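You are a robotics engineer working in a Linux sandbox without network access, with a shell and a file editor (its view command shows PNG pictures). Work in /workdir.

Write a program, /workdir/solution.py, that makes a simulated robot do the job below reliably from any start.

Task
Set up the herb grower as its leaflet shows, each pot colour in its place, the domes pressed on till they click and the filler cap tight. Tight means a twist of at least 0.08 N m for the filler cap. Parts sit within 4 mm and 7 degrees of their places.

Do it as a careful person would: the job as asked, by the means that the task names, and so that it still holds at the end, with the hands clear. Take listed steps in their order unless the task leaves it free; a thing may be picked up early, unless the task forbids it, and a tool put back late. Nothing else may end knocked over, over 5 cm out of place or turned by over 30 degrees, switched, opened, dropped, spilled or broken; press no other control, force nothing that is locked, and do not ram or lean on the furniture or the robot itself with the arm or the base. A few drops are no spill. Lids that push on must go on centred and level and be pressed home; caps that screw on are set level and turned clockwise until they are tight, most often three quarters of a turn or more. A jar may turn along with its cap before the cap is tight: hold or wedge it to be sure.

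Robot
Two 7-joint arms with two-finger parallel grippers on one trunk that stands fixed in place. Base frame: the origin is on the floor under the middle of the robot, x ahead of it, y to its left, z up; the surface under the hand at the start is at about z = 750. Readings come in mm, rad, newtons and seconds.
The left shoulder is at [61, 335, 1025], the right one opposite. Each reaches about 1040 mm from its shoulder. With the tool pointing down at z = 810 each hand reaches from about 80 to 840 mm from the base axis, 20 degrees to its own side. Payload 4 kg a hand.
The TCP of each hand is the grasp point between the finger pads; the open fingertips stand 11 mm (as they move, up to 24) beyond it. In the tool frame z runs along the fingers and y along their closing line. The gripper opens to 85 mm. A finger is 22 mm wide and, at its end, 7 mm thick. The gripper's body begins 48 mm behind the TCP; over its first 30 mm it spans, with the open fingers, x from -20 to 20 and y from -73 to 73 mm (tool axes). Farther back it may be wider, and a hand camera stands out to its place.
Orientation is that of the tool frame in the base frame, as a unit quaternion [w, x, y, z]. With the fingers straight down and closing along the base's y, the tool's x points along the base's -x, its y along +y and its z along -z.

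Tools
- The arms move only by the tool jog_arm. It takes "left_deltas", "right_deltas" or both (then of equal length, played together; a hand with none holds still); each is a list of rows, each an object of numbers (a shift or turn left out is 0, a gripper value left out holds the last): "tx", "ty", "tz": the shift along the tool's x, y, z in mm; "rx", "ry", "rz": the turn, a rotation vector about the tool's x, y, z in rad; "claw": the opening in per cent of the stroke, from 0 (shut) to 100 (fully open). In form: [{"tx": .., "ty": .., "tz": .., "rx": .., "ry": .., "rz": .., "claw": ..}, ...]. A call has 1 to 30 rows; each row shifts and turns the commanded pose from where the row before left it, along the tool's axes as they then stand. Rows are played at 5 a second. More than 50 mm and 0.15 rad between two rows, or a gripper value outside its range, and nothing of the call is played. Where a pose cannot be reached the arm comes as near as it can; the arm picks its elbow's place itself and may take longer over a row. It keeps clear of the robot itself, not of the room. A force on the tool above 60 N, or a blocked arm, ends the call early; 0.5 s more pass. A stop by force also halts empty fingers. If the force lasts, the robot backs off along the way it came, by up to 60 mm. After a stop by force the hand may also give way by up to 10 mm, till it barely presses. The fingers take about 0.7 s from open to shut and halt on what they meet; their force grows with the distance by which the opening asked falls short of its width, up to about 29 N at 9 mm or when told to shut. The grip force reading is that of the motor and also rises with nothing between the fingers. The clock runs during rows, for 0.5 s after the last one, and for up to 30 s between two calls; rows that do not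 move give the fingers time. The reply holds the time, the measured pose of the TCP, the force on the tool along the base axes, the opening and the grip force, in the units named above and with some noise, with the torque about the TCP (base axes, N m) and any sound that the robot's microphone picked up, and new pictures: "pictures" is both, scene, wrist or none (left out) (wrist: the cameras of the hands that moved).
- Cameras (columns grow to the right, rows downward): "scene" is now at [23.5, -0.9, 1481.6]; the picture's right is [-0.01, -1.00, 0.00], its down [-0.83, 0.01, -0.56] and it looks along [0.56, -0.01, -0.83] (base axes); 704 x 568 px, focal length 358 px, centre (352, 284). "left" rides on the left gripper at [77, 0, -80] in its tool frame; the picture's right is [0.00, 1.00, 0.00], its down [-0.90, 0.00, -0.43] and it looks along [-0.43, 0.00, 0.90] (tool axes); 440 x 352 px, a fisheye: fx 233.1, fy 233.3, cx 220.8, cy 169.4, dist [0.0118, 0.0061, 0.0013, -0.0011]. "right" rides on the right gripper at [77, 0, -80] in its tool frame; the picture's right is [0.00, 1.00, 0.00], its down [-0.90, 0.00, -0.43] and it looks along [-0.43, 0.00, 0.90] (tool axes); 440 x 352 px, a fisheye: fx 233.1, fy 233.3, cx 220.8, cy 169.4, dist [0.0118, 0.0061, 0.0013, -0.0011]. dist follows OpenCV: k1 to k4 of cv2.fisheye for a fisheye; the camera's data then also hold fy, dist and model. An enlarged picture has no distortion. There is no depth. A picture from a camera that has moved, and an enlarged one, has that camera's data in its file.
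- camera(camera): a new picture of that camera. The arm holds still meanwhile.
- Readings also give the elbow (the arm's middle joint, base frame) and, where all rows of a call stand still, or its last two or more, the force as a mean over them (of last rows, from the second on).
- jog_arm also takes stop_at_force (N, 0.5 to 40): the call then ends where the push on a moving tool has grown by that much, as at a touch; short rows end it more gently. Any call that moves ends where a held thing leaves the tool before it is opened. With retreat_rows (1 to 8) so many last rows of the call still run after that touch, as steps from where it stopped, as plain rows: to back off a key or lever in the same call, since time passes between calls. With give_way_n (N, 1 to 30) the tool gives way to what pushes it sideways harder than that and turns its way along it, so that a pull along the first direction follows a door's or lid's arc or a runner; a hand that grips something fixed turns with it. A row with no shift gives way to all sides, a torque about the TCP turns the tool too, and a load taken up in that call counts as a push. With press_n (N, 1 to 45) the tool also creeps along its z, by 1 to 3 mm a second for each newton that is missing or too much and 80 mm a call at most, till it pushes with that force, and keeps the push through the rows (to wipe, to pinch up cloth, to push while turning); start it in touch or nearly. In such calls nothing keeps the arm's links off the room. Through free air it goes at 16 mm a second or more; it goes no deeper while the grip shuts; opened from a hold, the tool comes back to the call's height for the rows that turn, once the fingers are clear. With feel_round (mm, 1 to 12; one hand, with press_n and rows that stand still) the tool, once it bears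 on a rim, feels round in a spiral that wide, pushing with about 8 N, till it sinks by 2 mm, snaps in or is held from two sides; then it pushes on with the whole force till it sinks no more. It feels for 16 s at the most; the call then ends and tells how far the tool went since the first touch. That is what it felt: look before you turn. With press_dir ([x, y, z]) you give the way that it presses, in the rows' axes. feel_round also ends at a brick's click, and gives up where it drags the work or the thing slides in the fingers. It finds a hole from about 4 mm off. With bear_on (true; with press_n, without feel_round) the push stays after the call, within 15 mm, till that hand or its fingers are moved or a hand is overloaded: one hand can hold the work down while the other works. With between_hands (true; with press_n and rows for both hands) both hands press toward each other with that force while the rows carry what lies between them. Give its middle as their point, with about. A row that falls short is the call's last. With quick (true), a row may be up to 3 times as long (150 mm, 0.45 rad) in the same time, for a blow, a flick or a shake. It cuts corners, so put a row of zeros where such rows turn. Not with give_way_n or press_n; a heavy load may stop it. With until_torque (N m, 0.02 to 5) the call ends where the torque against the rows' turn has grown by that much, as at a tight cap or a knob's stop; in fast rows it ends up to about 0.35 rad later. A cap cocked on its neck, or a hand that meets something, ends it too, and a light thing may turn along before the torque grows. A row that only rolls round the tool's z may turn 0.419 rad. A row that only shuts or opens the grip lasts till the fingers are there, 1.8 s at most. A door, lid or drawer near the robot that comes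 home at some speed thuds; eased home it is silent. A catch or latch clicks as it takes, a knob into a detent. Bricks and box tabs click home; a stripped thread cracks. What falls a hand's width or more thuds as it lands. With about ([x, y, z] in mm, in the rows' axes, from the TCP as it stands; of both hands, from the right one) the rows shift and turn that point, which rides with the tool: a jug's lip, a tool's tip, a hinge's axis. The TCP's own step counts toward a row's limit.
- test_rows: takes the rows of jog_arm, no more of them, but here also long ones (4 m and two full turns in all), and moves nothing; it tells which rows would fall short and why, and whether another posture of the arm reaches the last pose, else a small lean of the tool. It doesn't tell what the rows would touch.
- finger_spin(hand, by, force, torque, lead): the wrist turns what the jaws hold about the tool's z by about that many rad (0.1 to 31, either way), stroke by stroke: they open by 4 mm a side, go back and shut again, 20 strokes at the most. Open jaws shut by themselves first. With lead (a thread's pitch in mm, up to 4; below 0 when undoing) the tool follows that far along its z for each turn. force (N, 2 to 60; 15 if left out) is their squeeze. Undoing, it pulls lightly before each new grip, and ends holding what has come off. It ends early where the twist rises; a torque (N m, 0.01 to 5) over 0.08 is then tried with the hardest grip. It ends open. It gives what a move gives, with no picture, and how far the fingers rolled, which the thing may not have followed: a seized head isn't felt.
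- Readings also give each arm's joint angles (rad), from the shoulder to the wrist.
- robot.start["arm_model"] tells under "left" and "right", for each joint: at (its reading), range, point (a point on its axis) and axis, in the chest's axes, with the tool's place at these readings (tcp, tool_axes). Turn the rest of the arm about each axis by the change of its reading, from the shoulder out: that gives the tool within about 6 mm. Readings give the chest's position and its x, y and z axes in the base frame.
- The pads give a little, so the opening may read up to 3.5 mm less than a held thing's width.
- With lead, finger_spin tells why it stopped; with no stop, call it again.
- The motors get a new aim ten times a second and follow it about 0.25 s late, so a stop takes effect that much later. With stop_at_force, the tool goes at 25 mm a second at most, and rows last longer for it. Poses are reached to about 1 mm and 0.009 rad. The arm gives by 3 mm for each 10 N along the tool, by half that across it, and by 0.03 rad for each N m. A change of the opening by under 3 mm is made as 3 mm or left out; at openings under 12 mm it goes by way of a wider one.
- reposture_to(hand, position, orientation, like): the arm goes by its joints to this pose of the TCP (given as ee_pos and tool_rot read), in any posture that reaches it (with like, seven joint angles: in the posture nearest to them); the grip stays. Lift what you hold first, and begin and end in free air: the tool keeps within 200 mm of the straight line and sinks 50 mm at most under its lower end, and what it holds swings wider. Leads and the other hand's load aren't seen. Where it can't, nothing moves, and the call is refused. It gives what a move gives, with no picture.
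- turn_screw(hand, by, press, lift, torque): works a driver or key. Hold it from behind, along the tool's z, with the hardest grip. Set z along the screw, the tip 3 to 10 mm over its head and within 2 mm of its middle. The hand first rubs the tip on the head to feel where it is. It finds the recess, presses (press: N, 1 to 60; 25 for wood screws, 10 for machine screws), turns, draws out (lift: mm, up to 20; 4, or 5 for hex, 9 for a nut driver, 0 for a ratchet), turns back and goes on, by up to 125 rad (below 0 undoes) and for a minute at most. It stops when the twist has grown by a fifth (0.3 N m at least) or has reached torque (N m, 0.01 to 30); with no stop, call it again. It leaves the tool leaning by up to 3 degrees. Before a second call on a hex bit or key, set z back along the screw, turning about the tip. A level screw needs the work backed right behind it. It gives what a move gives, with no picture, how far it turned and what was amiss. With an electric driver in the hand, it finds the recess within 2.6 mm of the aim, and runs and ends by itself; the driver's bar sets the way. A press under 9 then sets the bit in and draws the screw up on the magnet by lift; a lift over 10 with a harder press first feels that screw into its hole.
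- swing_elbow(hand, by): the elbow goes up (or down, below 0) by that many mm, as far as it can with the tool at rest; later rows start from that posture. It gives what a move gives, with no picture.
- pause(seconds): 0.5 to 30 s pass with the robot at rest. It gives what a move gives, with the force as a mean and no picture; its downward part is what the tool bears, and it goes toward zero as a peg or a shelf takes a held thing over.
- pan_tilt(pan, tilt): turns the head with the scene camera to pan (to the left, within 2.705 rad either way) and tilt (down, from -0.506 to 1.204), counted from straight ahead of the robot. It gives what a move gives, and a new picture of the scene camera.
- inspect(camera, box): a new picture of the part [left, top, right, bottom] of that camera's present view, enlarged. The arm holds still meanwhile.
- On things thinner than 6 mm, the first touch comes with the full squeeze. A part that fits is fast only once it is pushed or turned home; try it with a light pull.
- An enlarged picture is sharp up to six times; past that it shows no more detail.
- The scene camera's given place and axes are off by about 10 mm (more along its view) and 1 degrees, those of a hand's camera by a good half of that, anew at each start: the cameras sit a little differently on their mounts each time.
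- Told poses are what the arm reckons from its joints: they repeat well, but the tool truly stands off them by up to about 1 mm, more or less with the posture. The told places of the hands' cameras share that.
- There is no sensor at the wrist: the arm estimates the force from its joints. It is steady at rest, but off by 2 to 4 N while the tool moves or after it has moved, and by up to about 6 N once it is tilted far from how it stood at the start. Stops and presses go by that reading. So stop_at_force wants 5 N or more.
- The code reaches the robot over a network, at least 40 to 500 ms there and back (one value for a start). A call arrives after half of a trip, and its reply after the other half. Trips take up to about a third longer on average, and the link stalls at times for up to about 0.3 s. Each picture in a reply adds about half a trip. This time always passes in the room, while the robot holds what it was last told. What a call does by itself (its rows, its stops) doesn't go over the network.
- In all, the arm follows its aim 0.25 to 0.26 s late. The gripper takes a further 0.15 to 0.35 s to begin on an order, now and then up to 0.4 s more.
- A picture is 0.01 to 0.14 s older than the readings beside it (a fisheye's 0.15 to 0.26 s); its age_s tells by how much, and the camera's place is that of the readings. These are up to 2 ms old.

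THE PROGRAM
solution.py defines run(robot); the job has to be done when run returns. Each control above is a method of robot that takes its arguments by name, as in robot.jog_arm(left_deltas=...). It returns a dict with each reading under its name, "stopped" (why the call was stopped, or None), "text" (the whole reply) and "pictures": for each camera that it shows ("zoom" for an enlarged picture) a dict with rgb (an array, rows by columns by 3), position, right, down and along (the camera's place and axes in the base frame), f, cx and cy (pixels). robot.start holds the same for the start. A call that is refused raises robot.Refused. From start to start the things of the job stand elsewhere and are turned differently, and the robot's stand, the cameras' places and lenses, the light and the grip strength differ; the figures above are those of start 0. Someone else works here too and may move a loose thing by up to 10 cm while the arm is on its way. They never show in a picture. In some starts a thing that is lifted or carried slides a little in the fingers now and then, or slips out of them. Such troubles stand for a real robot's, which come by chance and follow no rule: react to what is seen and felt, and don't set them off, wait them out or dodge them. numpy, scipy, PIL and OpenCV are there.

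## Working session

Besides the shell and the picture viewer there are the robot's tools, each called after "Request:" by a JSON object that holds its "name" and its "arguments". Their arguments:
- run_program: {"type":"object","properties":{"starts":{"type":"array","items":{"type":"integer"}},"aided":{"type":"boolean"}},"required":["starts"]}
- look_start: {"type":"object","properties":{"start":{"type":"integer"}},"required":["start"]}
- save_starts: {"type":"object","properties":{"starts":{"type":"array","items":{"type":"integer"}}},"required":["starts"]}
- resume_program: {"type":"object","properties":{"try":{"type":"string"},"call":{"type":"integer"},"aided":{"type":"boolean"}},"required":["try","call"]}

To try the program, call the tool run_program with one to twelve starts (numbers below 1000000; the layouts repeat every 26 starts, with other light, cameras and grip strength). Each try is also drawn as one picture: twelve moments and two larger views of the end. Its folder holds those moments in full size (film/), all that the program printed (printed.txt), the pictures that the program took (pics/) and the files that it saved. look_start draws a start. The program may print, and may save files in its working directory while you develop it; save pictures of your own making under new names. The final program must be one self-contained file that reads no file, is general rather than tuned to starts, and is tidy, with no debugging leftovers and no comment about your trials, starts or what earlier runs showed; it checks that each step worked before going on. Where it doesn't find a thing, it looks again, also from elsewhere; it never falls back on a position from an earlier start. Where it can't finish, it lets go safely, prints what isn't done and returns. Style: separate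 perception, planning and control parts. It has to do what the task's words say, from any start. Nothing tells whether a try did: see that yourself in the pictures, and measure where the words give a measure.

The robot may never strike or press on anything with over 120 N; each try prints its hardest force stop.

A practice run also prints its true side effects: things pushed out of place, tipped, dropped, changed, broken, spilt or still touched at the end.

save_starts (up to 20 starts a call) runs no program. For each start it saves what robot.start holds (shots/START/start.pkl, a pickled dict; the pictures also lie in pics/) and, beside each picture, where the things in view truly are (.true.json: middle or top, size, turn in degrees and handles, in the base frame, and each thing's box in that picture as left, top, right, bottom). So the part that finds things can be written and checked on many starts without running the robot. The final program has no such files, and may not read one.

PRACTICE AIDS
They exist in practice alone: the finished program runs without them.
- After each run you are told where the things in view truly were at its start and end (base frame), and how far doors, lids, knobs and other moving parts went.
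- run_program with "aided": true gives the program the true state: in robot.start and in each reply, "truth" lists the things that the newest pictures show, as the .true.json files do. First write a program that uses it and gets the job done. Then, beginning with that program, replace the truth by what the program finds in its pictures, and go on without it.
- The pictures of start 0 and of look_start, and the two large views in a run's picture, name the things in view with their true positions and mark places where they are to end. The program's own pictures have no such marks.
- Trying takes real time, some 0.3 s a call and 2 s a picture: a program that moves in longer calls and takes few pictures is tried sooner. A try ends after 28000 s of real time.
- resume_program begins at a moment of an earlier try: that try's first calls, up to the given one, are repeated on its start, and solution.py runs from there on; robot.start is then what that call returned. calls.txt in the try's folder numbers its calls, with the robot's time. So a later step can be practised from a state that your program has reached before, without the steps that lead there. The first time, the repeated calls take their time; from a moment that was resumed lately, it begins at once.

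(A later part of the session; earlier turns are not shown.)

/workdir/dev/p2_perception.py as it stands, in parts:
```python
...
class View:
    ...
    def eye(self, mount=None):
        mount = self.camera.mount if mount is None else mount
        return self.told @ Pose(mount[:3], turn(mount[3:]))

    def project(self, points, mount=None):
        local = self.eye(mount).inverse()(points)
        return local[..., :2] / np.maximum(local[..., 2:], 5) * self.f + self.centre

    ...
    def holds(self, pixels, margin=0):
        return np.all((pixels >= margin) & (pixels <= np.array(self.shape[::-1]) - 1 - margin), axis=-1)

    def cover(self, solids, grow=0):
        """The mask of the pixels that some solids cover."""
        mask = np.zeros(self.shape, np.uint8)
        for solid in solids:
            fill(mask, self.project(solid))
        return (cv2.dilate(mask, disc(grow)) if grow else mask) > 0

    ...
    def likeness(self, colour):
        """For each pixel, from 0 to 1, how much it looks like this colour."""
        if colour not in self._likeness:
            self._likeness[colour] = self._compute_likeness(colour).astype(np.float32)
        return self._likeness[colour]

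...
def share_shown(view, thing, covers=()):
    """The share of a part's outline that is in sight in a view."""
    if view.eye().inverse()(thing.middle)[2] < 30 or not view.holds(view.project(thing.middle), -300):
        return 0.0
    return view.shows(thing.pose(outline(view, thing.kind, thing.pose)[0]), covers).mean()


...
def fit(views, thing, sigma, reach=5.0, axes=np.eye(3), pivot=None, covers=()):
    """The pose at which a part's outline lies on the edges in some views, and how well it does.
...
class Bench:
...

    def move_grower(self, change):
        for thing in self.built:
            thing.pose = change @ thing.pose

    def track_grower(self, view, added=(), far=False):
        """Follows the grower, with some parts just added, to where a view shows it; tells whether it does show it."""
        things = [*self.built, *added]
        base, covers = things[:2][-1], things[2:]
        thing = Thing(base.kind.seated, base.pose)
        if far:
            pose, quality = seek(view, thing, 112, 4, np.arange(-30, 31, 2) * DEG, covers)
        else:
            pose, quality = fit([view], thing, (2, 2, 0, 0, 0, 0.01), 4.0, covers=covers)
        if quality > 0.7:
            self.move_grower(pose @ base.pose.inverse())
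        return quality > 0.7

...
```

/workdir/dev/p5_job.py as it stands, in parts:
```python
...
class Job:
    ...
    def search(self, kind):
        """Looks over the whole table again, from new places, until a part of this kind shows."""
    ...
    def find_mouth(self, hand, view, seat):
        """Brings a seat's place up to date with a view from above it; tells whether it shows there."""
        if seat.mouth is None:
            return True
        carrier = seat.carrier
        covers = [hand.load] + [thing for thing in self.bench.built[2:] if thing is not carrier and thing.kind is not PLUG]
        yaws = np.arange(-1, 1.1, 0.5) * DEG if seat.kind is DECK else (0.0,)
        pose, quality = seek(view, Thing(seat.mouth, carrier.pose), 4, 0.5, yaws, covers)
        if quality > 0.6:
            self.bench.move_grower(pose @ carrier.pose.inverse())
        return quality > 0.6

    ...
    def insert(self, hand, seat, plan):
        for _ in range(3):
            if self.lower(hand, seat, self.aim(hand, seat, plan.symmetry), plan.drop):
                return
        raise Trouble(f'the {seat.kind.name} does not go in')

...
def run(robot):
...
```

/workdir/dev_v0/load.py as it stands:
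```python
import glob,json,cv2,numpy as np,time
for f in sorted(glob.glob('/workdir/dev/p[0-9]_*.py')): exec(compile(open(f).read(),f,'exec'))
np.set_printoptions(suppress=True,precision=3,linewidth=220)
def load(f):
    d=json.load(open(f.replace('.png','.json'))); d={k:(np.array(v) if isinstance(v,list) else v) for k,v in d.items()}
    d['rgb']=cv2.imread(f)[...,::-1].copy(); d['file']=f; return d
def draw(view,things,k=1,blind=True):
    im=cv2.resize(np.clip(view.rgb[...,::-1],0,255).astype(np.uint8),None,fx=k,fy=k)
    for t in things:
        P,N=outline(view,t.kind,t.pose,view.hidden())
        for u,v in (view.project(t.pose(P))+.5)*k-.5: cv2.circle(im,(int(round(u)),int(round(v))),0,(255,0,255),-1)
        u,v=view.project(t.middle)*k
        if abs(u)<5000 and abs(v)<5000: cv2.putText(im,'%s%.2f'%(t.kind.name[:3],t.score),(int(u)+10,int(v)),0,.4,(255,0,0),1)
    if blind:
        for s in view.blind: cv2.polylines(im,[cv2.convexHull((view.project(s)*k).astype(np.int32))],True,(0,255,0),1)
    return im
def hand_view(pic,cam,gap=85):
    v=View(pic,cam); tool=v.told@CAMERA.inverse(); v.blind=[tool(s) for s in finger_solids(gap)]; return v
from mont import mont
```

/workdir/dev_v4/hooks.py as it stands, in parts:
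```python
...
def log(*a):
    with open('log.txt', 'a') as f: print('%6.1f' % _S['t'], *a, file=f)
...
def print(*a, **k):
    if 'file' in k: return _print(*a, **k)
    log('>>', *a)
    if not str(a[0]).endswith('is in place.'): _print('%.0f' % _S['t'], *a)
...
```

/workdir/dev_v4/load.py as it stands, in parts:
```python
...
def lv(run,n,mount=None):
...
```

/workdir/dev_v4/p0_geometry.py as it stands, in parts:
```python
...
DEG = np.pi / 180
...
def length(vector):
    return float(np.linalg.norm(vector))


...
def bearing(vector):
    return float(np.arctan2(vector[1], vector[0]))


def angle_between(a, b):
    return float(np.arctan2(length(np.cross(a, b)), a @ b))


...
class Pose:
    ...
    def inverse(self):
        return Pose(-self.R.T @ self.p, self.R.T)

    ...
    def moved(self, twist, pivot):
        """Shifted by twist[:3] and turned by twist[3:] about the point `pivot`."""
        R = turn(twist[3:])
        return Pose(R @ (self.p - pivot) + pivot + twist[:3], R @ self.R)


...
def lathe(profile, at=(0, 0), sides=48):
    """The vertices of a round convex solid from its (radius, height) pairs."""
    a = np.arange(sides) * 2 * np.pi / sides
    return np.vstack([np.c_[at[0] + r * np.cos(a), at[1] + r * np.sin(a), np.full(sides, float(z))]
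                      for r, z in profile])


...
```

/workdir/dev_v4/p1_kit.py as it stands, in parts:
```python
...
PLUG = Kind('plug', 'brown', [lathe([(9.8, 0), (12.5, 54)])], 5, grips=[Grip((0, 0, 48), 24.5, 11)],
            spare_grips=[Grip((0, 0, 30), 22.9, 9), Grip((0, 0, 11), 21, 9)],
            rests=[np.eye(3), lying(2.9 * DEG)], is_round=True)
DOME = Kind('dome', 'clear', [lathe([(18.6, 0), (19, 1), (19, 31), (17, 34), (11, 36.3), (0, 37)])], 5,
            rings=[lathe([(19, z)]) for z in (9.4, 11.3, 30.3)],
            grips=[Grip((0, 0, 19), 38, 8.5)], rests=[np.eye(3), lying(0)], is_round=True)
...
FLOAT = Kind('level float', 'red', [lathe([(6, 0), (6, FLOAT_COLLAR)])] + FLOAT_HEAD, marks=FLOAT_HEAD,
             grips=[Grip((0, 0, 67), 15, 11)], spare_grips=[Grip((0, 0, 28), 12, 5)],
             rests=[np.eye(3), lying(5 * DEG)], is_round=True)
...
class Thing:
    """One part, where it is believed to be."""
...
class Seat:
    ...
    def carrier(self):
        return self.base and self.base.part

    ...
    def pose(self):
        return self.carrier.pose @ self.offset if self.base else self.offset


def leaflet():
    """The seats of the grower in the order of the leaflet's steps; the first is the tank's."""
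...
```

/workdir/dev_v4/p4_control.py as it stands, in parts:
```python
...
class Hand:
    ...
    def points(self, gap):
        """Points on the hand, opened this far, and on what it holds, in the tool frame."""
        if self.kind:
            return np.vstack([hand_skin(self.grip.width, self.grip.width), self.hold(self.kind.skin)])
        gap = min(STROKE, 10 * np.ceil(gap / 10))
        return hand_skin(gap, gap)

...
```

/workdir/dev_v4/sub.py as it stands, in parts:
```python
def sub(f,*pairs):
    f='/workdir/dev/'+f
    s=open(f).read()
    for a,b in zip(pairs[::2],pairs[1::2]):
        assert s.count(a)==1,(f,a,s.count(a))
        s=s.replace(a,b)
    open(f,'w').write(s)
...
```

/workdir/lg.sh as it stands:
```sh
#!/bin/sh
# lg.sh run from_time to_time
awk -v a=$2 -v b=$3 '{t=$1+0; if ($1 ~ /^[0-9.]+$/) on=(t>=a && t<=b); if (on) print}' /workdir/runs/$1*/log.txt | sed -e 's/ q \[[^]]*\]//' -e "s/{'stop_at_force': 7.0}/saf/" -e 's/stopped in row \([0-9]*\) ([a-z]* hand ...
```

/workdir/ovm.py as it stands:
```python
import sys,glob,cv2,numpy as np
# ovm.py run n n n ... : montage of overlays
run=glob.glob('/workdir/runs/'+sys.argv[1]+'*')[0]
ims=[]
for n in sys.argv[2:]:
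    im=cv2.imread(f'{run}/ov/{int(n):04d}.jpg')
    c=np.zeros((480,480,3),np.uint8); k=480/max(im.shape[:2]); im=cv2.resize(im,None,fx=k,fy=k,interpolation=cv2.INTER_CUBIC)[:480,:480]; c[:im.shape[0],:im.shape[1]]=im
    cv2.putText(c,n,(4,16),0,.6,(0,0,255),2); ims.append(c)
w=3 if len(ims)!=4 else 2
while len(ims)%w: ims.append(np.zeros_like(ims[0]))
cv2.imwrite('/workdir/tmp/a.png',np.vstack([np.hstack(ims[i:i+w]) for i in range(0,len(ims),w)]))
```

```bash
cd /workdir; ./lg.sh 018_start32 619 710 220; python3 ovm.py 018_start32 375 386 397 400 411 427
```

```text
 619.4 #374 r 3 [531.1 -13.2 918.3] yaw 79 tilt 0 F [-0.3, -0.4, 1.1] g 84.8 
 619.4 fit 375 pot deck q 0.75 moved [0.2 1.7 0. ] [-0. 0. -0.] true-err [ 0.2 1.4 -0. ] tilt 0 yaw -90.0
 619.4 fit 375 dome q 0.98 moved [ 0.1 -1.4 -0.8] [-0.2 -0.2 -0. ] true-err [-0.1 0.3 -1.2] tilt 0 yaw 105.0
 619.4 >> The dome is in place.
 619.4 == state 375 before dome 16
 619.4 plan dome [ 588.4 -362.1 768.5] 1.0s cost 1.2 side -1 pick [ 588.4 -362.1 783.2] yaw 15 tilt 0 gap 64 drop 0.0 -> seat [533.9 -78.8 861.2] yaw 59 tilt -0
 624.2 #377 r 12 [ 589.7 -361.9 852.1] yaw 15 tilt -0 F [-0.8, -1.9, 0.5] g 84.8 
 624.2 notice [378] 0.4s dome [ 589.2 -362.4 768.5] 0.86
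 624.2 fit 378 dome q 0.95 moved [ 0. -0. -0.] [0. 0. 0.] 
 624.2 plan dome [ 589.2 -362.4 768.5] 1.0s cost 1.2 side -1 pick [ 589.2 -362.4 783.2] yaw 15 tilt 0 gap 64 drop 0.0 -> seat [533.9 -78.8 861.2] yaw 59 tilt -0
 627.5 #380 r 3 [ 589.6 -362.6 823.9] yaw 15 tilt -0 F [-1.0, -0.2, 0.4] g 64.0 
 627.5 fit 381 dome q 0.96 moved [-0.1 0. -0. ] [ 0. -0. 0.] 
 630.8 #382 r 11 {'stop_at_force': 7} [ 588.7 -361.3 782.6] yaw 15 tilt 0 F [0.3, 0.1, -0.1] g 64.0 
 632.8 #383 r 1 [ 588.7 -361.6 783.2] yaw 15 tilt 0 F [0.3, 0.2, -0.1] g 35.6 
 637.4 #385 r 18 [534.7 -78.9 901.6] yaw 60 tilt 0 F [0.6, -0.3, 0.4] g 34.8 
 637.4 fit 386 dome q 0.87 moved [0. 0.2 0. ] [ 0.3 -0.1 -0. ] 
 637.4 fit 386 dome q 0.99 moved [-0.1 -0. -0.2] [ 0.7 -0.2 -0. ] 
 637.4 fit 386 green pot q 0.72 moved [ 0.1 0.1 -0. ] [0. 0. 0.] true-err [0. 0.8 0. ] tilt 0 yaw -104.0
 639.3 #387 r 3 [534.2 -80.5 884.4] yaw 60 tilt -1 F [-0.1, -0.4, 0.8] g 36.8 
 641.2 #388 r 6 {'stop_at_force': 7} [534.3 -80. 873.6] yaw 60 tilt -0 F [-0.2, -0.4, 1.8] g 37.2 
 642.9 #389 r 5 {'stop_at_force': 7} [533.8 -79.5 868.5] yaw 60 tilt -0 F [-0.1, 0.3, 0.7] g 37.2 TOUCH5 
 644.2 #390 r 5 {'stop_at_force': 7} [533.7 -80.7 868.4] yaw 60 tilt -1 F [-0.3, -0.6, 2.2] g 37.2 TOUCH3 
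 646.0 #391 r 5 {'press_n': 12} [534.1 -80.5 868.2] yaw 60 tilt -1 F [-1.8, -1.1, 13.2] g 37.2 
 650.8 #392 r 5 {'press_n': 28, 'feel_round': 3} [532.6 -78. 860.6] yaw 60 tilt 1 F [-0.5, 0.3, 0.8] g 37.2 {'went': [-1.5, 2.4, -7.5], 'heard': 'snap'} S5 (right hand): it sank and bears again, or is held from two sides
 652.1 #393 r 1 [533.6 -77.9 860.1] yaw 60 tilt 1 F [-0.1, 0.8, 0.5] g 49.2 
 653.4 #394 r 3 [533.6 -77.5 905.6] yaw 60 tilt 2 F [0.3, -0.6, 0.4] g 49.2 
 655.0 #396 r 3 [525.8 -90.9 916.3] yaw 60 tilt 2 F [-0.2, -0.9, 0.6] g 85.2 
 655.0 fit 397 pot deck q 0.82 moved [ 1.2 -3.8 0. ] [-0. -0. 0.] true-err [ 2.1 -7.2 -0.5] tilt 0 yaw -90.0
 655.0 fit 397 dome q 0.57 moved [ 0.8 0.6 -0.2] [ 0.2 0.1 -0. ] 
 659.3 #399 r 15 [564.5 -98. 907.5] yaw 150 tilt 25 F [-1.6, -1.4, 1.2] g 85.2 
 659.3 fit 400 pot deck q 0.53 moved [ 3.1 0.4 -0. ] [ 0. -0. -0.] true-err [ 5.3 -6.8 -0.9] tilt 0 yaw -90.0
 659.3 fit 400 dome q 0.44 moved [-0.5 0.1 -1. ] [-0.3 -0.2 -0. ] 
 659.3 >> The dome is in place.
 659.3 == state 400 before filler cap 17
 659.3 plan filler cap [ 406.4 -497. 757. ] 0.8s cost 1.5 side -1 pick [ 406.4 -497. 777. ] yaw -15 tilt 0 gap 56 drop 0.0 -> seat [ 520.4 -126.6 851.1] yaw 38 tilt -0
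 667.2 #402 r 28 [ 404.4 -495.7 834.5] yaw -30 tilt 0 F [0.3, 0.9, 0.0] g 85.2 
 667.2 notice [403] 0.1s level float [ 384.2 -441.8 790. ] 0.87; filler cap [ 406. -497.2 757. ] 0.86
 667.2 fit 403 filler cap q 0.96 moved [0. 0. 0.] [-0. 0. 0.] 
 667.2 plan filler cap [ 406. -497.2 757. ] 0.7s cost 1.5 side -1 pick [ 406. -497.2 777. ] yaw -15 tilt 0 gap 56 drop 0.0 -> seat [ 520.4 -126.6 851.1] yaw 38 tilt -0
 670.3 #405 r 5 [ 405.7 -496.5 801.5] yaw -15 tilt 0 F [-0.1, -0.3, 0.4] g 56.0 
 670.3 fit 406 filler cap q 0.96 moved [0.1 0. 0. ] [ 0. -0. 0.] 
 672.8 #407 r 7 {'stop_at_force': 7} [ 406.2 -497.8 776.6] yaw -15 tilt 0 F [0.2, 0.8, 1.0] g 56.0 
 674.9 #408 r 1 [ 406.3 -497.9 776.9] yaw -15 tilt 0 F [0.2, 0.8, 1.0] g 29.6 
 680.9 #410 r 25 [ 522.2 -126.8 888.7] yaw 45 tilt 0 F [0.0, -0.1, 0.6] g 29.6 
 680.9 fit 411 filler cap q 0.98 moved [0. 0.1 0. ] [ 0. -0. 0.] 
 680.9 fit 411 filler cap q 0.99 moved [0.1 0.1 0.1] [ 0.5 -0.5 -0. ] 
 680.9 fit 411 pot deck q 0.62 moved [ 0.2 -0.4 0. ] [0. 0. 0.] true-err [ 6.3 -8.1 -0.9] tilt 0 yaw -90.0
 683.2 #412 r 5 [ 515.6 -104.6 867.9] yaw 45 tilt 0 F [-0.7, -3.3, 2.0] g 29.6 
 685.3 #413 r 7 {'stop_at_force': 7} [ 515.7 -105.2 862.4] yaw 45 tilt 0 F [-1.4, -3.7, 2.3] g 29.6 TOUCH7 
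 687.0 #414 r 5 {'press_n': 10} [ 515.9 -105.3 861.7] yaw 45 tilt 0 F [-4.2, -5.1, 9.0] g 29.6 
 698.7 #415 r 5 {'press_n': 10, 'feel_round': 3} [ 507.7 -105.9 860. ] yaw 45 tilt 0 F [0.6, -5.4, 10.4] g 29.2 {'went': [-8.0, -0.7, -1.6]} 
 700.0 #416 r 3 [ 505.9 -103.5 857.2] yaw 45 tilt 0 F [-1.1, -0.5, 0.5] g 29.2 
 703.0 #418 r 10 [ 516.2 -104.9 884.2] yaw 45 tilt 0 F [0.0, -0.5, 1.6] g 29.2 
 703.0 fit 419 filler cap q 0.62 moved [ 0.2 0.3 -0. ] [ 0. -0. -0.] 
 703.0 fit 419 filler cap q 0.86 moved [0.3 0.5 1.3] [-0.4 0.4 -0. ] 
 703.0 fit 419 pot deck q 0.00 moved [0. 0. 0.] [-0. -0. -0.] true-err [ 2.3 -10.6 -2.1] tilt 0 yaw -90.0
 703.0 >> Putting the filler cap back: the place for the filler cap is not where it was.
 709.7 #421 r 26 [ 406. -497.4 792.6] yaw -15 tilt 0 F [-1.2, -0.5, 0.6] g 29.2 
```

View /workdir/tmp/a.png

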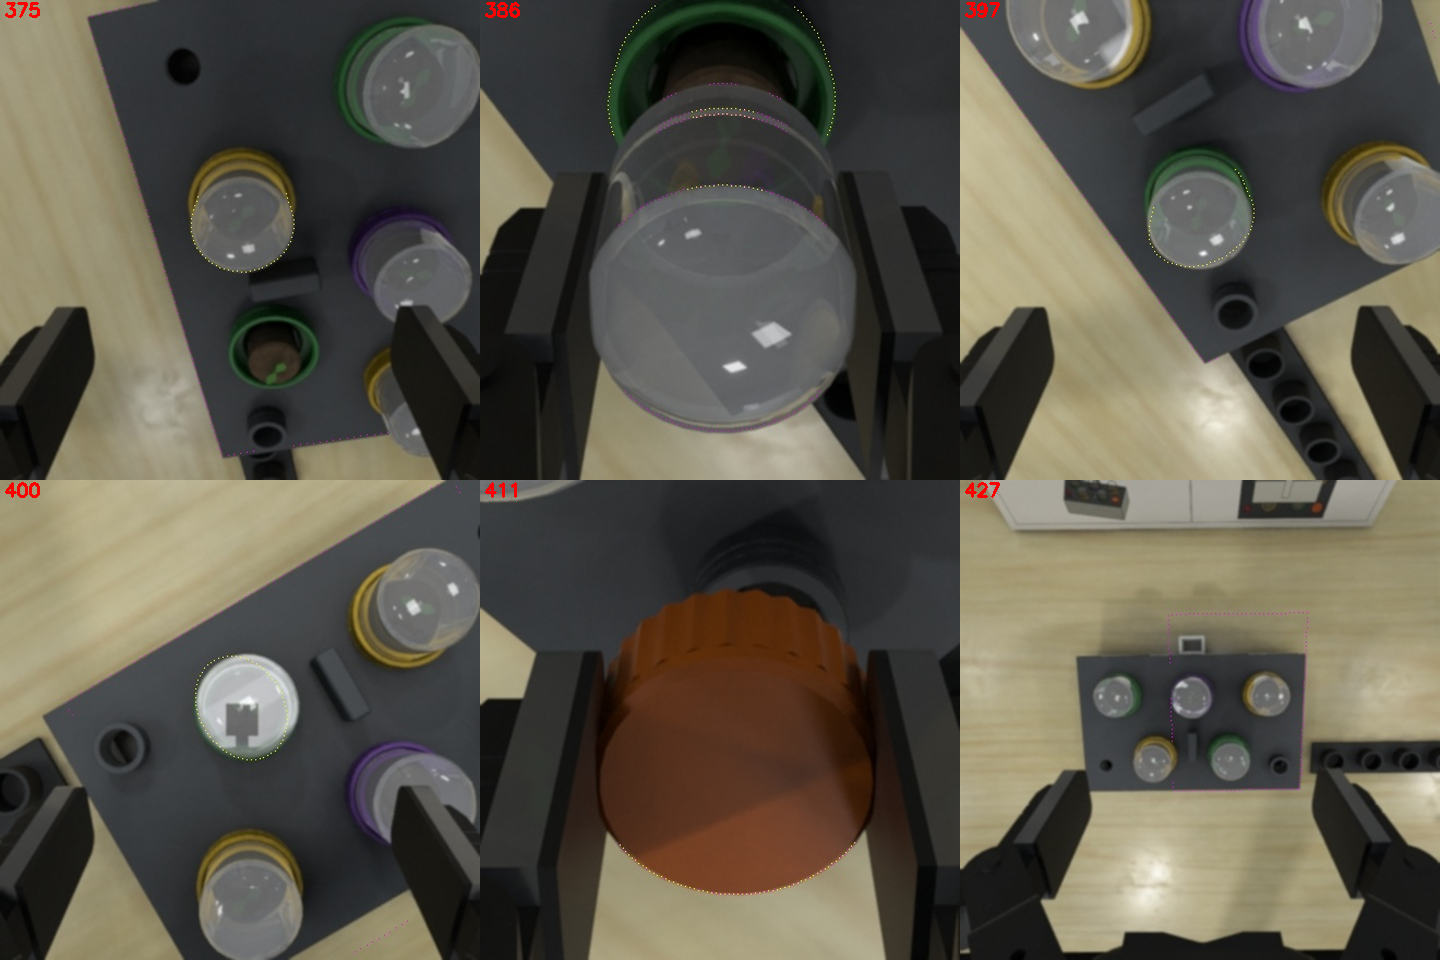

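```bash
cd /workdir; cat > t26.py <<'E'
exec(open('dev/load.py').read())
import zlib
for r in sorted(glob.glob('runs/018_*')):
    out=[]
    for f in sorted(glob.glob(r+'/states/*.z')):
        d=pickle.loads(zlib.decompress(open(f,'rb').read())); R=d['built'][0][2]
        out.append('%.0e'%abs(R@R.T-np.eye(3)).max())
    print(r[-2:],' '.join(out[8:]))
E
python3 t26.py; for r in runs/018_*; do echo $r; grep -E ">>" $r/log.txt | grep -v "is in place" | head -4 | cut -c1-150; grep -E "== state" $r/log.txt | tail -4 | awk '{printf "%s:%s:%s ", $1,$4,$NF} END {print ""}'; done
```

```text
32 8e-09 7e-08 7e-07 6e-06 5e-05 5e-04 4e-03 4e-02 3e-01
33 3e-09 3e-08 3e-07 2e-06 2e-05 2e-04 2e-03 2e-02 2e-01
34 6e-09 5e-08 5e-07 4e-06 4e-05 4e-04 3e-03 3e-02 2e-01
36 1e-08 9e-08 8e-07 7e-06 7e-05 6e-04 5e-03 5e-02 4e-01 7e-01
38 1e-08 1e-07 1e-06 9e-06 8e-05 7e-04 6e-03 5e-02 2e-01
39 2e-09 2e-08 2e-07 2e-06 1e-05 1e-04 1e-02 9e-02
40 1e-09 1e-08 1e-07 1e-06 9e-06 8e-05 7e-04 6e-03 6e-02 7e-01 4e+00
43 5e-09 5e-08 4e-07 4e-06 3e-05 3e-04 3e-03 7e-02 2e-01
45 4e-09 4e-08 4e-07 3e-06 3e-05 3e-04 2e-03 2e-02 8e-01
48 7e-10 6e-09 6e-08 5e-07 4e-06 4e-05 4e-04 3e-03 3e-02 2e-01
49 2e-09 2e-08 2e-07 2e-06 2e-05 1e-04 1e-03 1e-02 4e-01
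51 8e-09 8e-08 7e-07 6e-06 6e-05 5e-04 4e-03 4e-02 3e-01
runs/018_start32
 106.1 >> The pot deck is not where it was.
 703.0 >> Putting the filler cap back: the place for the filler cap is not where it was.
 732.7 >> Starting this step anew: the grower cannot be made out.
 806.6 >> Putting the filler cap back: the place for the filler cap is not where it was.
532.5:325:14 570.7:347:15 619.4:375:16 659.3:400:17 
runs/018_start33
 803.0 >> Putting the filler cap back: the place for the filler cap is not where it was.
 833.1 >> Starting this step anew: the grower cannot be made out.
 932.9 >> Putting the filler cap back: the place for the filler cap is not where it was.
 964.6 >> Starting this step anew: the grower cannot be made out.
589.3:306:14 632.5:328:15 696.4:356:16 751.5:384:17 
runs/018_start34
 588.4 >> The fingers missed the dome.
 734.6 >> Putting the dome back: the place for the dome is not where it was.
1039.7 >> Starting this step anew: no filler cap is in sight.
1143.0 >> Giving up: no filler cap is in sight.
571.6:309:14 655.6:353:15 694.8:375:16 839.3:440:17 
runs/018_start36
 961.6 >> Putting the level float back: the place for the level float is not where it was.
1133.2 >> Putting the level float back: the level float does not go in.
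1137.2 >> Starting this step anew: the left arm was stopped: stopped in row 13 (left hand): the force on the tool passed its limit at 67 N (the readin
1244.7 >> Giving up: no level float is in sight.
635.2:336:15 688.8:365:16 801.8:408:17 930.4:434:18 
runs/018_start38
 685.7 >> Putting the dome back: the place for the dome is not where it was.
 715.8 >> Starting this step anew: the grower cannot be made out.
 846.7 >> Putting the dome back: the place for the dome is not where it was.
1130.5 >> Starting this step anew: no filler cap is in sight.
510.2:318:14 546.5:340:15 594.7:369:16 931.9:520:17 
runs/018_start39
 579.6 >> Putting the dome back: the place for the dome is not where it was.
 750.6 >> Putting the dome back: the place for the dome is not where it was.
 896.4 >> Starting this step anew: no grasp on a dome is free.
 962.5 >> Starting this step anew: no grasp on a dome is free.
525.4:325:13 558.8:347:14 612.5:383:15 648.2:406:16 
runs/018_start40
 941.9 >> Putting the level float back: the place for the level float is not where it was.
1097.2 >> Putting the lamp pole back: the place for the lamp pole is not where it was.
1125.2 >> Starting this step anew: the grower cannot be made out.
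1203.3 >> Putting the lamp pole back: the place for the lamp pole is not where it was.
733.3:410:16 778.4:432:17 919.5:469:18 1037.3:527:19 
runs/018_start43
 684.1 >> Starting this step anew: no grasp on a dome is free.
 843.0 >> Putting the filler cap back: the place for the filler cap is not where it was.
 869.8 >> Starting this step anew: the grower cannot be made out.
 946.5 >> Putting the filler cap back: the place for the filler cap is not where it was.
536.1:334:14 591.4:362:15 626.5:387:16 780.0:468:17 
runs/018_start45
 748.4 >> Putting the filler cap back: the place for the filler cap is not where it was.
 770.5 >> Starting this step anew: the grower cannot be made out.
 847.9 >> Putting the filler cap back: the place for the filler cap is not where it was.
 869.4 >> Starting this step anew: the grower cannot be made out.
505.8:323:14 539.4:345:15 585.5:373:16 694.9:419:17 
runs/018_start48
 829.0 >> Putting the level float back: the place for the level float is not where it was.
 852.6 >> Starting this step anew: the grower cannot be made out.
 932.2 >> Putting the level float back: the place for the level float is not where it was.
 956.9 >> Starting this step anew: the grower cannot be made out.
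505.8:334:15 554.2:363:16 648.6:406:17 775.4:445:18 
runs/018_start49
 623.2 >> Putting the filler cap back: the place for the filler cap is not where it was.
 837.1 >> Starting this step anew: no grasp on a filler cap is free.
 894.2 >> Starting this step anew: no grasp on a filler cap is free.
 948.0 >> Giving up: no grasp on a filler cap is free.
492.2:315:14 525.2:337:15 560.2:359:16 603.6:384:17 
runs/018_start51
 608.0 >> Putting the filler cap back: the place for the filler cap is not where it was.
 731.0 >> Putting the filler cap back: the filler cap does not go in.
 929.0 >> The fingers missed the filler cap.
 945.4 >> Starting this step anew: no grasp on a filler cap is free.
459.8:315:14 490.1:337:15 534.7:365:16 566.3:388:17 
```

```bash
cd /workdir; cat dev/sub.py; python3 - <<'E'
import sys; sys.path.insert(0,'dev')
from sub import *
sub('dev/p2_perception.py','''    def move_grower(self, change):
        for thing in self.built:
            thing.pose = change @ thing.pose
''','''    def move_grower(self, old, new):
        """Slides and turns the whole grower on the table, such that one of its parts goes from one pose to another."""
        twist = np.r_[(new.p - old.p)[:2], 0, 0, 0, bearing(new.R @ old.R[0])]
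        for thing in self.built:
            thing.pose = thing.pose.moved(twist, old.p)
''','self.move_grower(pose @ base.pose.inverse())','self.move_grower(base.pose, pose)')
sub('dev/p5_job.py','self.bench.move_grower(pose @ carrier.pose.inverse())','self.bench.move_grower(carrier.pose, pose)')
E
./lg.sh 018_start34 571 625 220; echo; ./lg.sh 018_start39 558 612 220
```

```text
def sub(f,*pairs):
    f='/workdir/dev/'+f
    s=open(f).read()
    for a,b in zip(pairs[::2],pairs[1::2]):
        assert s.count(a)==1,(f,a,s.count(a))
        s=s.replace(a,b)
    open(f,'w').write(s)
def between(f,a,b,new):
    f='/workdir/dev/'+f
    s=open(f).read()
    assert s.count(a)==1,(f,a,s.count(a))
    i=s.index(a); j=s.index(b,i+1) if b else len(s)
    open(f,'w').write(s[:i]+new+s[j:])
 571.6 #308 r 3 [587.1 3.3 917.5] yaw 30 tilt 3 F [1.8, -1.3, 1.0] g 85.3 
 571.6 fit 309 pot deck q 0.97 moved [0.7 0.1 0. ] [0. 0. 0.1] true-err [-0.3 0.3 -0.1] tilt 0 yaw -90.0
 571.6 fit 309 dome q 1.00 moved [ 0.6 1. -0.3] [ 0.1 0.2 -0. ] 
 571.6 >> The dome is in place.
 571.6 == state 309 before dome 14
 571.6 plan dome [ 386.1 -237.4 768.5] 1.2s cost 1.5 side -1 pick [ 386.1 -237.4 783.2] yaw 45 tilt 0 gap 64 drop 0.0 -> seat [600.2 -64.7 861.3] yaw 45 tilt 0
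 576.8 #311 r 10 [ 386.2 -236.6 850.7] yaw 45 tilt 0 F [1.6, -0.2, 1.1] g 85.3 
 576.8 notice [312] 0.2s dome [ 386.4 -237.9 768.5] 0.85
 576.8 fit 312 dome q 0.94 moved [-0. -0. -0.] [-0. -0. 0.] true-err [1.4 0.1 0.5] tilt 0 yaw 154.0
 576.8 plan dome [ 386.4 -237.9 768.5] 1.0s cost 1.5 side -1 pick [ 386.4 -237.9 783.2] yaw 45 tilt 0 gap 64 drop 0.0 -> seat [600.2 -64.7 861.3] yaw 45 tilt 0
 580.6 #314 r 3 [ 386.6 -237.8 823.5] yaw 45 tilt 0 F [0.8, -0.2, 1.0] g 64.1 
 580.6 fit 315 dome q 0.98 moved [-0. -0.1 -0. ] [ 0. -0. -0.] true-err [1.3 0. 0.5] tilt 0 yaw 154.0
 584.4 #316 r 11 {'stop_at_force': 7} [ 385.9 -238.1 783. ] yaw 45 tilt -0 F [2.2, -0.3, -1.2] g 64.1 
 586.3 #317 r 1 [ 385.9 -238. 783.1] yaw 45 tilt -0 F [2.5, -0.2, -0.9] g 0.0 
 588.4 #318 r 1 [ 385.9 -238. 783.1] yaw 45 tilt -0 F [2.4, -0.2, -0.9] g 64.4 
 588.4 >> The fingers missed the dome.
 590.1 #319 r 4 [ 386.3 -238.1 832.8] yaw 45 tilt -0 F [-0.2, -0.1, 0.8] g 64.4 
 590.1 plan dome [ 386.4 -237.9 768.5] 1.1s cost 1.6 side -1 pick [ 387.5 -237.9 784. ] yaw 0 tilt -5 gap 64 drop 0.0 -> seat [601.3 -64.4 862.2] yaw 15 tilt -5
 594.5 #321 r 9 [ 393.9 -237.7 851.5] yaw -0 tilt -5 F [1.6, 0.0, -0.4] g 85.3 
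 594.5 notice [322] 0.2s dome [ 348.5 -286.8 768.5] 0.73
 597.9 #324 r 6 [ 470.7 -238.1 980.1] yaw 0 tilt -5 F [1.2, 1.1, 0.6] g 85.3 
 597.9 notice [325] 0.4s rack [ 505.6 -287.3 762.5] 0.93; level float [ 328.2 -177.6 790. ] 0.83; dome [ 348.4 -286.5 768.5] 0.76
 597.9 plan dome [ 348.4 -286.5 768.5] 1.4s cost 1.9 side -1 pick [ 349.5 -286.3 784. ] yaw 15 tilt -5 gap 64 drop 0.0 -> seat [601.2 -64.2 862.2] yaw 30 tilt -5
 603.0 #327 r 7 [ 354.3 -283.8 851.3] yaw 15 tilt -5 F [0.3, 0.8, 0.2] g 85.3 
 603.0 notice [328] 0.3s dome [ 348.2 -286.7 768.5] 0.77
 608.6 #330 r 17 [ 348.6 -354.7 816. ] yaw 90 tilt 55 F [1.5, 1.2, -0.3] g 85.3 
 613.0 #333 r 12 [ 348.5 -286.3 851.3] yaw 120 tilt 0 F [2.6, 0.3, 0.5] g 85.3 
 613.0 study [328, 331, 334] 3.6s dome [ 348.2 -286.7 768.5] -> [ 348.2 -287. 768.5] tilt 0 bottom 750.0 0.74 true-err [0.2 0. 0.5] tilt 0 yaw 143.0
 613.0 plan dome [ 348.2 -287. 768.5] 1.2s cost 1.9 side -1 pick [ 349.2 -286.7 784. ] yaw 15 tilt -5 gap 64 drop 0.0 -> seat [601.1 -64.1 862.2] yaw 35 tilt -5
 623.1 #336 r 17 [ 349.2 -286.1 824.3] yaw 15 tilt -5 F [1.1, -1.0, 0.5] g 64.4 
 623.1 fit 337 dome q 1.00 moved [0.6 0.2 0. ] [ 0. -0. -0.] true-err [0.7 0.3 0.5] tilt 0 yaw 143.0

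 558.8 #346 l 3 [587.9 17.1 918.1] yaw -30 tilt 0 F [-1.2, 0.0, -0.8] g 85.2 
 558.8 fit 347 pot deck q 0.99 moved [1.5 0.8 0. ] [0. 0. 0.] true-err [-0.6 1. 0. ] tilt 0 yaw -90.0
 558.8 fit 347 dome q 0.98 moved [ 0.3 -1.6 -0.5] [0.1 0.2 0. ] true-err [-0.8 0.4 -0.7] tilt 0 yaw -1.0
 558.8 >> The dome is in place.
 558.8 == state 347 before dome 14
 558.8 plan dome [ 647.5 -397.7 768.5] 0.9s cost 1.2 side -1 pick [ 647.5 -397.7 783.2] yaw 15 tilt 0 gap 64 drop 0.0 -> seat [598.9 -63. 861.5] yaw 45 tilt -0
 563.9 #349 l 15 [ 418.6 518.8 1082.2] yaw -0 tilt 10 F [-0.4, -0.5, -0.4] g 85.2 
 567.1 #351 r 12 [ 647.8 -397.7 851.6] yaw 15 tilt 0 F [-0.6, -2.1, 1.6] g 85.2 
 567.1 notice [352] 0.4s dome [ 648.8 -397.8 768.5] 0.87
 567.1 fit 352 dome q 0.96 moved [ 0. 0. -0.] [ 0. 0. -0.] 
 567.1 plan dome [ 648.8 -397.8 768.5] 0.8s cost 1.2 side -1 pick [ 648.8 -397.8 783.2] yaw 15 tilt 0 gap 64 drop 0.0 -> seat [598.9 -63. 861.5] yaw 45 tilt -0
 570.0 #354 r 3 [ 648.3 -397.7 824.1] yaw 15 tilt 0 F [0.8, -1.0, -0.5] g 64.3 
 570.0 fit 355 dome q 0.97 moved [ 0.1 -0. -0. ] [ 0. -0. -0.] 
 573.1 #356 r 11 {'stop_at_force': 7} [ 648.3 -397.8 783.1] yaw 15 tilt 0 F [1.0, -0.6, 2.6] g 64.3 
 574.8 #357 r 1 [ 648.3 -398. 783.2] yaw 15 tilt -0 F [0.1, 0.4, 2.1] g 34.8 
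 579.6 #359 r 20 [588.3 -73.5 902.1] yaw 45 tilt -0 F [1.4, -0.5, 1.5] g 34.8 
 579.6 fit 360 dome q 0.98 moved [ 0.1 0.2 -0. ] [-0. -0. 0.] 
 579.6 fit 360 dome q 0.58 moved [0.2 0.2 0.4] [-1.1 1.1 -0. ] 
 579.6 fit 360 yellow pot q 0.59 moved [0.2 0. 0. ] [-0. 0. 0.] true-err [-0.9 0.6 0. ] tilt 0 yaw 9.0
 579.6 >> Putting the dome back: the place for the dome is not where it was.
 584.7 #362 r 19 [ 650.4 -397.9 798.2] yaw 15 tilt -0 F [0.7, 0.5, 0.1] g 34.8 
 587.3 #363 r 10 {'stop_at_force': 7} [ 648.5 -397.8 783.3] yaw 15 tilt -0 F [-0.5, -1.0, 1.7] g 34.8 TOUCH10 
 588.5 #364 r 1 [ 648.6 -397.9 783.3] yaw 15 tilt -0 F [-0.5, -1.1, 1.4] g 49.6 
 589.8 #365 r 3 [ 648. -398.3 823.7] yaw 15 tilt -0 F [0.5, 0.6, -0.8] g 49.6 
 593.2 #367 r 13 [ 482. -34.1 1046.3] yaw 30 tilt 40 F [-0.8, 0.1, 0.9] g 85.2 
 593.2 fit 368 pot deck q 1.00 moved [-0.2 -1.1 -0. ] [ 0. 0. -0.1] true-err [-0.8 -0.1 0. ] tilt 0 yaw -90.0
 597.2 #370 r 6 [568.3 -82.1 907.8] yaw 30 tilt 25 F [-0.9, -0.2, 1.4] g 85.2 
 597.2 fit 371 pot deck q 0.90 moved [-0.2 0.2 0. ] [-0. 0. 0.] true-err [-1. 0.1 0. ] tilt 0 yaw -90.0
 597.2 fit 371 dome q 1.00 moved [ 0.3 -0.5 1.4] [0. 0. 0.] 
 599.5 #373 r 6 [598.4 -63.9 919.8] yaw 30 tilt 0 F [-0.7, -1.9, 1.9] g 0.0 
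 602.7 #374 r 13 {'stop_at_force': 7} [598.9 -63.7 889.4] yaw 30 tilt -0 F [0.8, -0.8, 0.7] g 0.0 
 604.4 #375 r 5 {'press_n': 28} [599.6 -63.9 865.8] yaw 30 tilt -0 F [-2.5, -1.5, 11.1] g 0.0 
 605.6 #376 r 3 [599.5 -64. 865.8] yaw 30 tilt -0 F [-0.4, -1.4, 8.0] g 0.0 
 606.9 #377 r 3 [598.7 -63.5 892.1] yaw 30 tilt -0 F [0.3, -1.4, 0.6] g 0.0 
 608.3 #379 r 3 [588.5 -70. 918.2] yaw 30 tilt 0 F [-0.2, 0.3, 1.0] g 80.4 
 608.3 fit 380 pot deck q 0.78 moved [0.4 0.1 0. ] [-0. 0. 0.] true-err [-0.6 0.2 0. ] tilt 0 yaw -90.0
 608.3 fit 380 dome q 0.45 moved [ 8. 4. -3.7] [-0.1 0.5 -0. ] Traceback (most recent call last):
  File "<stdin>", line 3, in <module>
  File "/workdir/dev/sub.py", line 3, in sub
    s=open(f).read()
      ~~~~^^^
FileNotFoundError: [Errno 2] No such file or directory: '/workdir/dev/dev/p2_perception.py'
```

```bash
cd /workdir; python3 - <<'E'
import sys; sys.path.insert(0,'dev')
from sub import *
sub('p2_perception.py','''    def move_grower(self, change):
        for thing in self.built:
            thing.pose = change @ thing.pose
''','''    def move_grower(self, old, new):
        """Slides and turns the whole grower on the table, such that one of its parts goes from one pose to another."""
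        twist = np.r_[(new.p - old.p)[:2], 0, 0, 0, bearing(new.R @ old.R[0])]
        for thing in self.built:
            thing.pose = thing.pose.moved(twist, old.p)
''','self.move_grower(pose @ base.pose.inverse())','self.move_grower(base.pose, pose)')
sub('p5_job.py','self.bench.move_grower(pose @ carrier.pose.inverse())','self.bench.move_grower(carrier.pose, pose)')
E
./lg.sh 018_start39 608 650 220; python3 ovm.py 018_start39 360 371 380 383
```

```text
 608.3 #379 r 3 [588.5 -70. 918.2] yaw 30 tilt 0 F [-0.2, 0.3, 1.0] g 80.4 
 608.3 fit 380 pot deck q 0.78 moved [0.4 0.1 0. ] [-0. 0. 0.] true-err [-0.6 0.2 0. ] tilt 0 yaw -90.0
 608.3 fit 380 dome q 0.45 moved [ 8. 4. -3.7] [-0.1 0.5 -0. ] 
 612.5 #382 r 15 [616.5 -94.2 907.5] yaw 120 tilt 25 F [-1.6, -0.5, -0.8] g 85.2 
 612.5 fit 383 pot deck q 0.84 moved [-0.3 -0.1 -0. ] [0. 0. 0.1] true-err [-0.9 0.1 0. ] tilt 0 yaw -90.0
 612.5 fit 383 dome q 0.64 moved [ 0.4 -0.2 2. ] [0.2 0. 0. ] 
 612.5 >> The dome is in place.
 612.5 == state 383 before dome 15
 612.5 plan dome [ 648.7 -397.6 768.5] 1.2s cost 1.5 side -1 pick [ 648.7 -397.6 783.2] yaw 15 tilt 0 gap 64 drop 0.0 -> seat [532.2 50.9 861.4] yaw 75 tilt -0
 618.2 #385 r 17 [ 649.6 -397.3 852. ] yaw 15 tilt -0 F [0.3, -0.1, 0.9] g 85.2 
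 618.2 notice [386] 0.4s dome [ 648.3 -397.7 768.5] 0.87
 618.2 fit 386 dome q 0.97 moved [-0. 0. 0.] [ 0. -0. 0.] 
 618.2 plan dome [ 648.3 -397.7 768.5] 1.1s cost 1.5 side -1 pick [ 648.3 -397.7 783.2] yaw 15 tilt 0 gap 64 drop 0.0 -> seat [532.2 50.9 861.4] yaw 75 tilt -0
 621.3 #388 r 3 [ 649.1 -397.5 823.4] yaw 15 tilt -0 F [0.7, -1.7, 2.2] g 64.3 
 621.3 fit 389 dome q 0.97 moved [ 0.2 0.2 -0. ] [0. 0. 0.] 
 624.5 #390 r 11 {'stop_at_force': 7} [ 647.9 -397.7 783. ] yaw 15 tilt -0 F [-0.1, -1.1, 2.0] g 64.3 
 626.4 #391 r 1 [ 648. -398. 783.3] yaw 15 tilt 0 F [0.3, -1.0, 0.6] g 34.8 
 632.5 #393 r 26 [528.3 36.5 902.8] yaw 75 tilt 0 F [1.2, -0.1, -1.2] g 34.8 
 632.5 fit 394 dome q 0.99 moved [-0.1 0.2 0. ] [-0.1 0.1 -0. ] 
 632.5 fit 394 dome q 0.98 moved [-0. 0.3 0.8] [-1.2 0.4 -0. ] 
 632.5 fit 394 yellow pot q 0.70 moved [-0.2 0.1 0. ] [ 0. -0. -0.] true-err [-1. -0. 0.] tilt 0 yaw 5.0
 634.5 #395 r 4 [531.6 51. 884.9] yaw 75 tilt 0 F [-0.3, -0.4, 1.9] g 37.6 
 636.4 #396 r 6 {'stop_at_force': 7} [532.7 50.6 873.1] yaw 75 tilt 0 F [-0.1, 0.7, 2.7] g 37.6 
 637.9 #397 r 5 {'stop_at_force': 7} [532.1 52.2 869. ] yaw 75 tilt 0 F [0.3, -0.9, 2.7] g 37.6 TOUCH4 
 639.4 #398 r 6 {'stop_at_force': 7} [531.5 51.2 868.2] yaw 75 tilt 1 F [-0.3, -0.2, 1.4] g 37.6 TOUCH4 
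 641.0 #399 r 5 {'press_n': 12} [532.7 50.8 861.9] yaw 75 tilt 0 F [-0.2, -1.5, 11.1] g 37.6 
 642.6 #400 r 5 {'press_n': 28} [532.4 50.7 860.5] yaw 75 tilt 1 F [-3.7, -6.2, 28.5] g 37.6 {'heard': 'snap'} 
 643.9 #401 r 3 [532.3 50.7 860.5] yaw 75 tilt 1 F [-0.8, -2.4, 17.4] g 37.6 
 645.5 #402 r 1 [532.1 50.4 860.5] yaw 75 tilt 1 F [0.6, -0.1, 1.5] g 49.6 
 646.8 #403 r 3 [532.3 50.4 895.1] yaw 75 tilt 1 F [-0.3, -0.6, 1.5] g 49.6 
 648.2 #405 r 3 [528.3 39.4 917.4] yaw 75 tilt 1 F [-0.1, -1.5, -0.1] g 85.2 
 648.2 fit 406 pot deck q 0.77 moved [-0.5 1.8 0. ] [ 0. 0. -0.] true-err [-2.8 2.3 -0.1] tilt 0 yaw -90.0
 648.2 fit 406 dome q 0.81 moved [0.9 0. 1.4] [ 0.3 0.1 -0.1] 
 648.2 >> The dome is in place.
 648.2 == state 406 before dome 16
 648.2 plan dome [ 347.9 -444.1 768.5] 1.3s cost 1.8 side -1 pick [ 349. -444.1 784. ] yaw 0 tilt -5 gap 64 drop 0.0 -> seat [532.8 -24. 861.9] yaw 60 tilt -5
```

View /workdir/tmp/a.png

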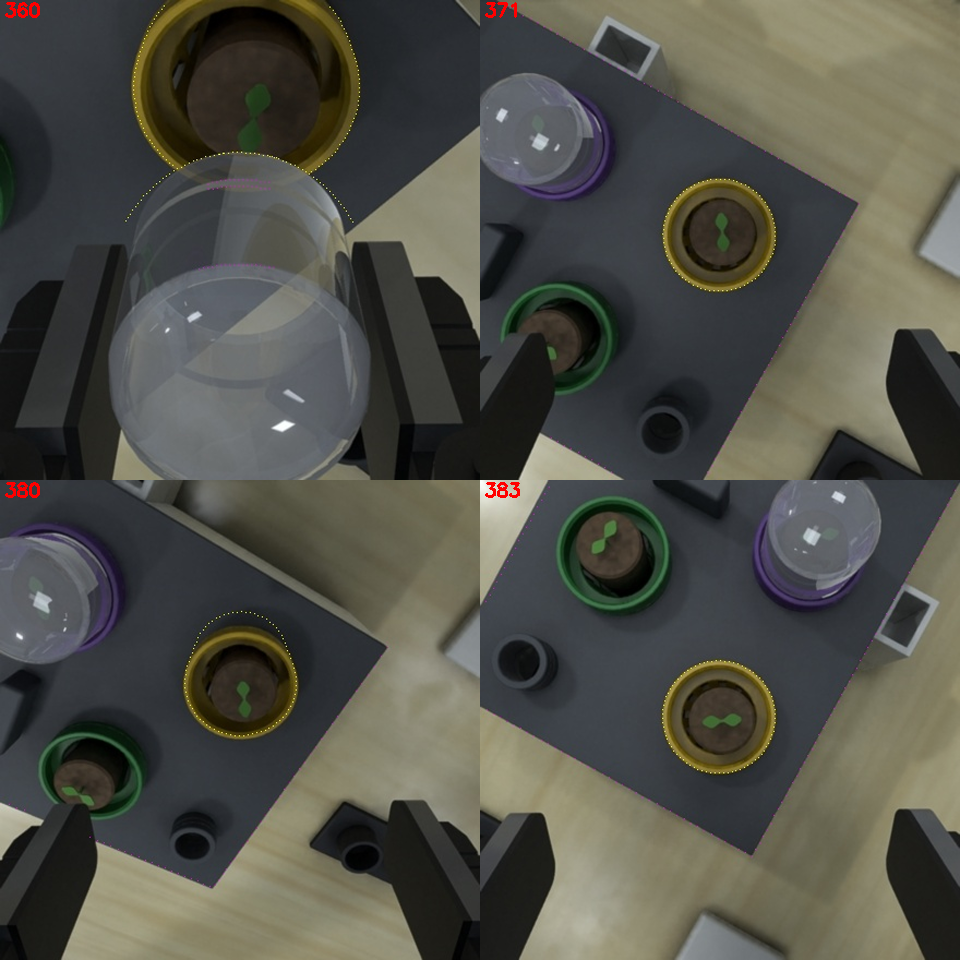

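```bash
cd /workdir; nproc; cat > t27.py <<'E'
exec(open('dev/load.py').read())
import re,multiprocessing as mp
def feats(view,seat,built):
    kind=seat.kind; thing=Thing(kind.seated,seat.pose)
    covers=[t for t in built if length(t.middle-thing.middle)>3 or t.kind is not kind]
    covers=[t for t in covers if not (t.kind is DOME and length((t.middle-thing.middle)[:2])<10)]
    if share_shown(view,thing,covers)<0.45 or not view.holds(view.project(thing.middle),60): return None
    pose,q=fit([view],thing,(2.5,2.5,3,.03,.03,.02),5.0,covers=covers)
    off=pose(kind.middle)-thing.middle
    ok=off[2]<3 and length(off[:2])<8 and angle_between(pose.R[:,2],Z)<6*DEG
    top=kind.points[:,2].max()
    spot=view.cover([seat.pose(lathe([(5 if kind is FLOAT else 10,top)]))]) if kind.name[-3:]!='pot' else view.cover([seat.pose(lathe([(20,top)]))])&~view.cover([seat.pose(lathe([(17,top)]))])
    col=view.likeness('peat' if kind is PLUG else kind.colour)[spot].mean()
    extra=0
    if kind is DOME:
        spot=view.cover([seat.carrier.pose(lathe([(10,57)]))]); extra=view.likeness('peat')[spot].mean()
        return q,ok,col,extra,np.degrees(angle_between(view.eye().p-thing.middle,Z)),*np.median(view.colour[spot],0)
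    return q,ok,col,extra,np.degrees(angle_between(view.eye().p-thing.middle,Z)),*np.median(view.colour[spot],0)
def do(run):
    L=open(run+'/log.txt').read().split('\n'); out=[]; last=None
    for l in L:
        m=re.search(r'fit (\d+) ',l)
        if m: last=int(m.group(1))
        if 'Putting' in l: break
        if 'is in place' in l:
            v=lv(run,last); R=v.built[0].pose.R
            if abs(R@R.T-np.eye(3)).max()>2e-3: break
            seats=leaflet()
            for s,t in zip(seats,v.built): s.part=t
            k=len(v.built); seats[k].part=Thing(seats[k].kind,seats[k].pose); built=v.built+[seats[k].part]
            for i,s in enumerate(seats):
                if i<2 or not s.carrier or not s.kind.is_round: continue
                if s.kind is DOME and not seats[i-5].part: continue
                if s.kind is PLUG and seats[i+5].part: continue
                if s.kind.name[-3:]=='pot' and seats[i+5].part: continue
                f=feats(v,s,built)
                if f: out.append((run[-11:],last,s.kind.name.split()[-1],i<=k,i==k,*f))
    return out
if __name__=='__main__':
    runs=sorted(glob.glob('/workdir/runs/01[4-8]_*'))
    runs=[r for r in runs if glob.glob(r+'/views/*')]
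    with mp.Pool(4) as p: O=sum(p.map(do,runs),[])
    pickle.dump(O,open('tmp/seatfeat.pkl','wb'))
    for name in ('pot','plug','dome','cap','float'):
        for lab in (True,False):
            A=np.array([o[5:] for o in O if o[2]==name and o[3]==lab],float)
            if len(A): print(name,lab,len(A),'pass',int(((A[:,0]>.6)&(A[:,1]>0)).sum()),'q',np.percentile(A[:,0],[0,5,50,95,100]),'col',np.percentile(A[:,2],[0,5,50,95,100]),'peat',np.percentile(A[:,3],[0,5,50,95,100]),'light',np.percentile(A[:,5],[0,5,50,95,100]))
E
time python3 t27.py
```

```text
2
pot True 288 pass 288 q [0.7  0.86 0.94 1.   1.  ] col [0.61 0.7  0.98 1.   1.  ] peat [0. 0. 0. 0. 0.] light [-1.62 -1.48 -1.07 -0.68 -0.46]
pot False 174 pass 0 q [0.   0.   0.12 0.22 0.35] col [0. 0. 0. 0. 0.] peat [0. 0. 0. 0. 0.] light [-1.48 -1.12 -0.75 -0.57 -0.53]
plug True 266 pass 262 q [0.38 0.81 0.97 1.   1.  ] col [0.33 0.68 0.74 0.79 0.86] peat [0. 0. 0. 0. 0.] light [-1.73 -1.28 -0.97 -0.75 -0.65]
plug False 274 pass 6 q [0.24 0.31 0.43 0.6  1.  ] col [0.   0.   0.   0.26 0.57] peat [0. 0. 0. 0. 0.] light [-2.2  -2.02 -1.63 -1.01 -0.67]
dome True 88 pass 88 q [0.64 0.77 0.96 1.   1.  ] col [0.   0.01 0.16 1.   1.  ] peat [0. 0. 0. 0. 0.] light [-0.47 -0.44 -0.31 -0.15  0.23]
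dome False 152 pass 54 q [0.09 0.14 0.31 1.   1.  ] col [0.   0.   0.   0.16 0.59] peat [0.64 0.69 0.74 0.8  0.86] light [-1.4  -1.3  -1.03 -0.76 -0.65]
cap True 5 pass 5 q [0.92 0.93 0.99 1.   1.  ] col [0.99 1.   1.   1.   1.  ] peat [0. 0. 0. 0. 0.] light [-1.01 -1.   -0.94 -0.41 -0.37]
cap False 103 pass 0 q [0.01 0.06 0.28 0.39 0.48] col [0. 0. 0. 0. 0.] peat [0. 0. 0. 0. 0.] light [-1.91 -1.76 -1.37 -0.88 -0.74]
float True 4 pass 4 q [0.97 0.98 1.   1.   1.  ] col [1. 1. 1. 1. 1.] peat [0. 0. 0. 0. 0.] light [-0.92 -0.91 -0.85 -0.77 -0.76]
float False 85 pass 0 q [0.   0.   0.17 0.28 0.4 ] col [0. 0. 0. 0. 0.] peat [0. 0. 0. 0. 0.] light [-2.05 -0.99 -0.65  0.19  0.3 ]
real	0m22.699s
user	0m39.848s
sys	0m1.262s
```

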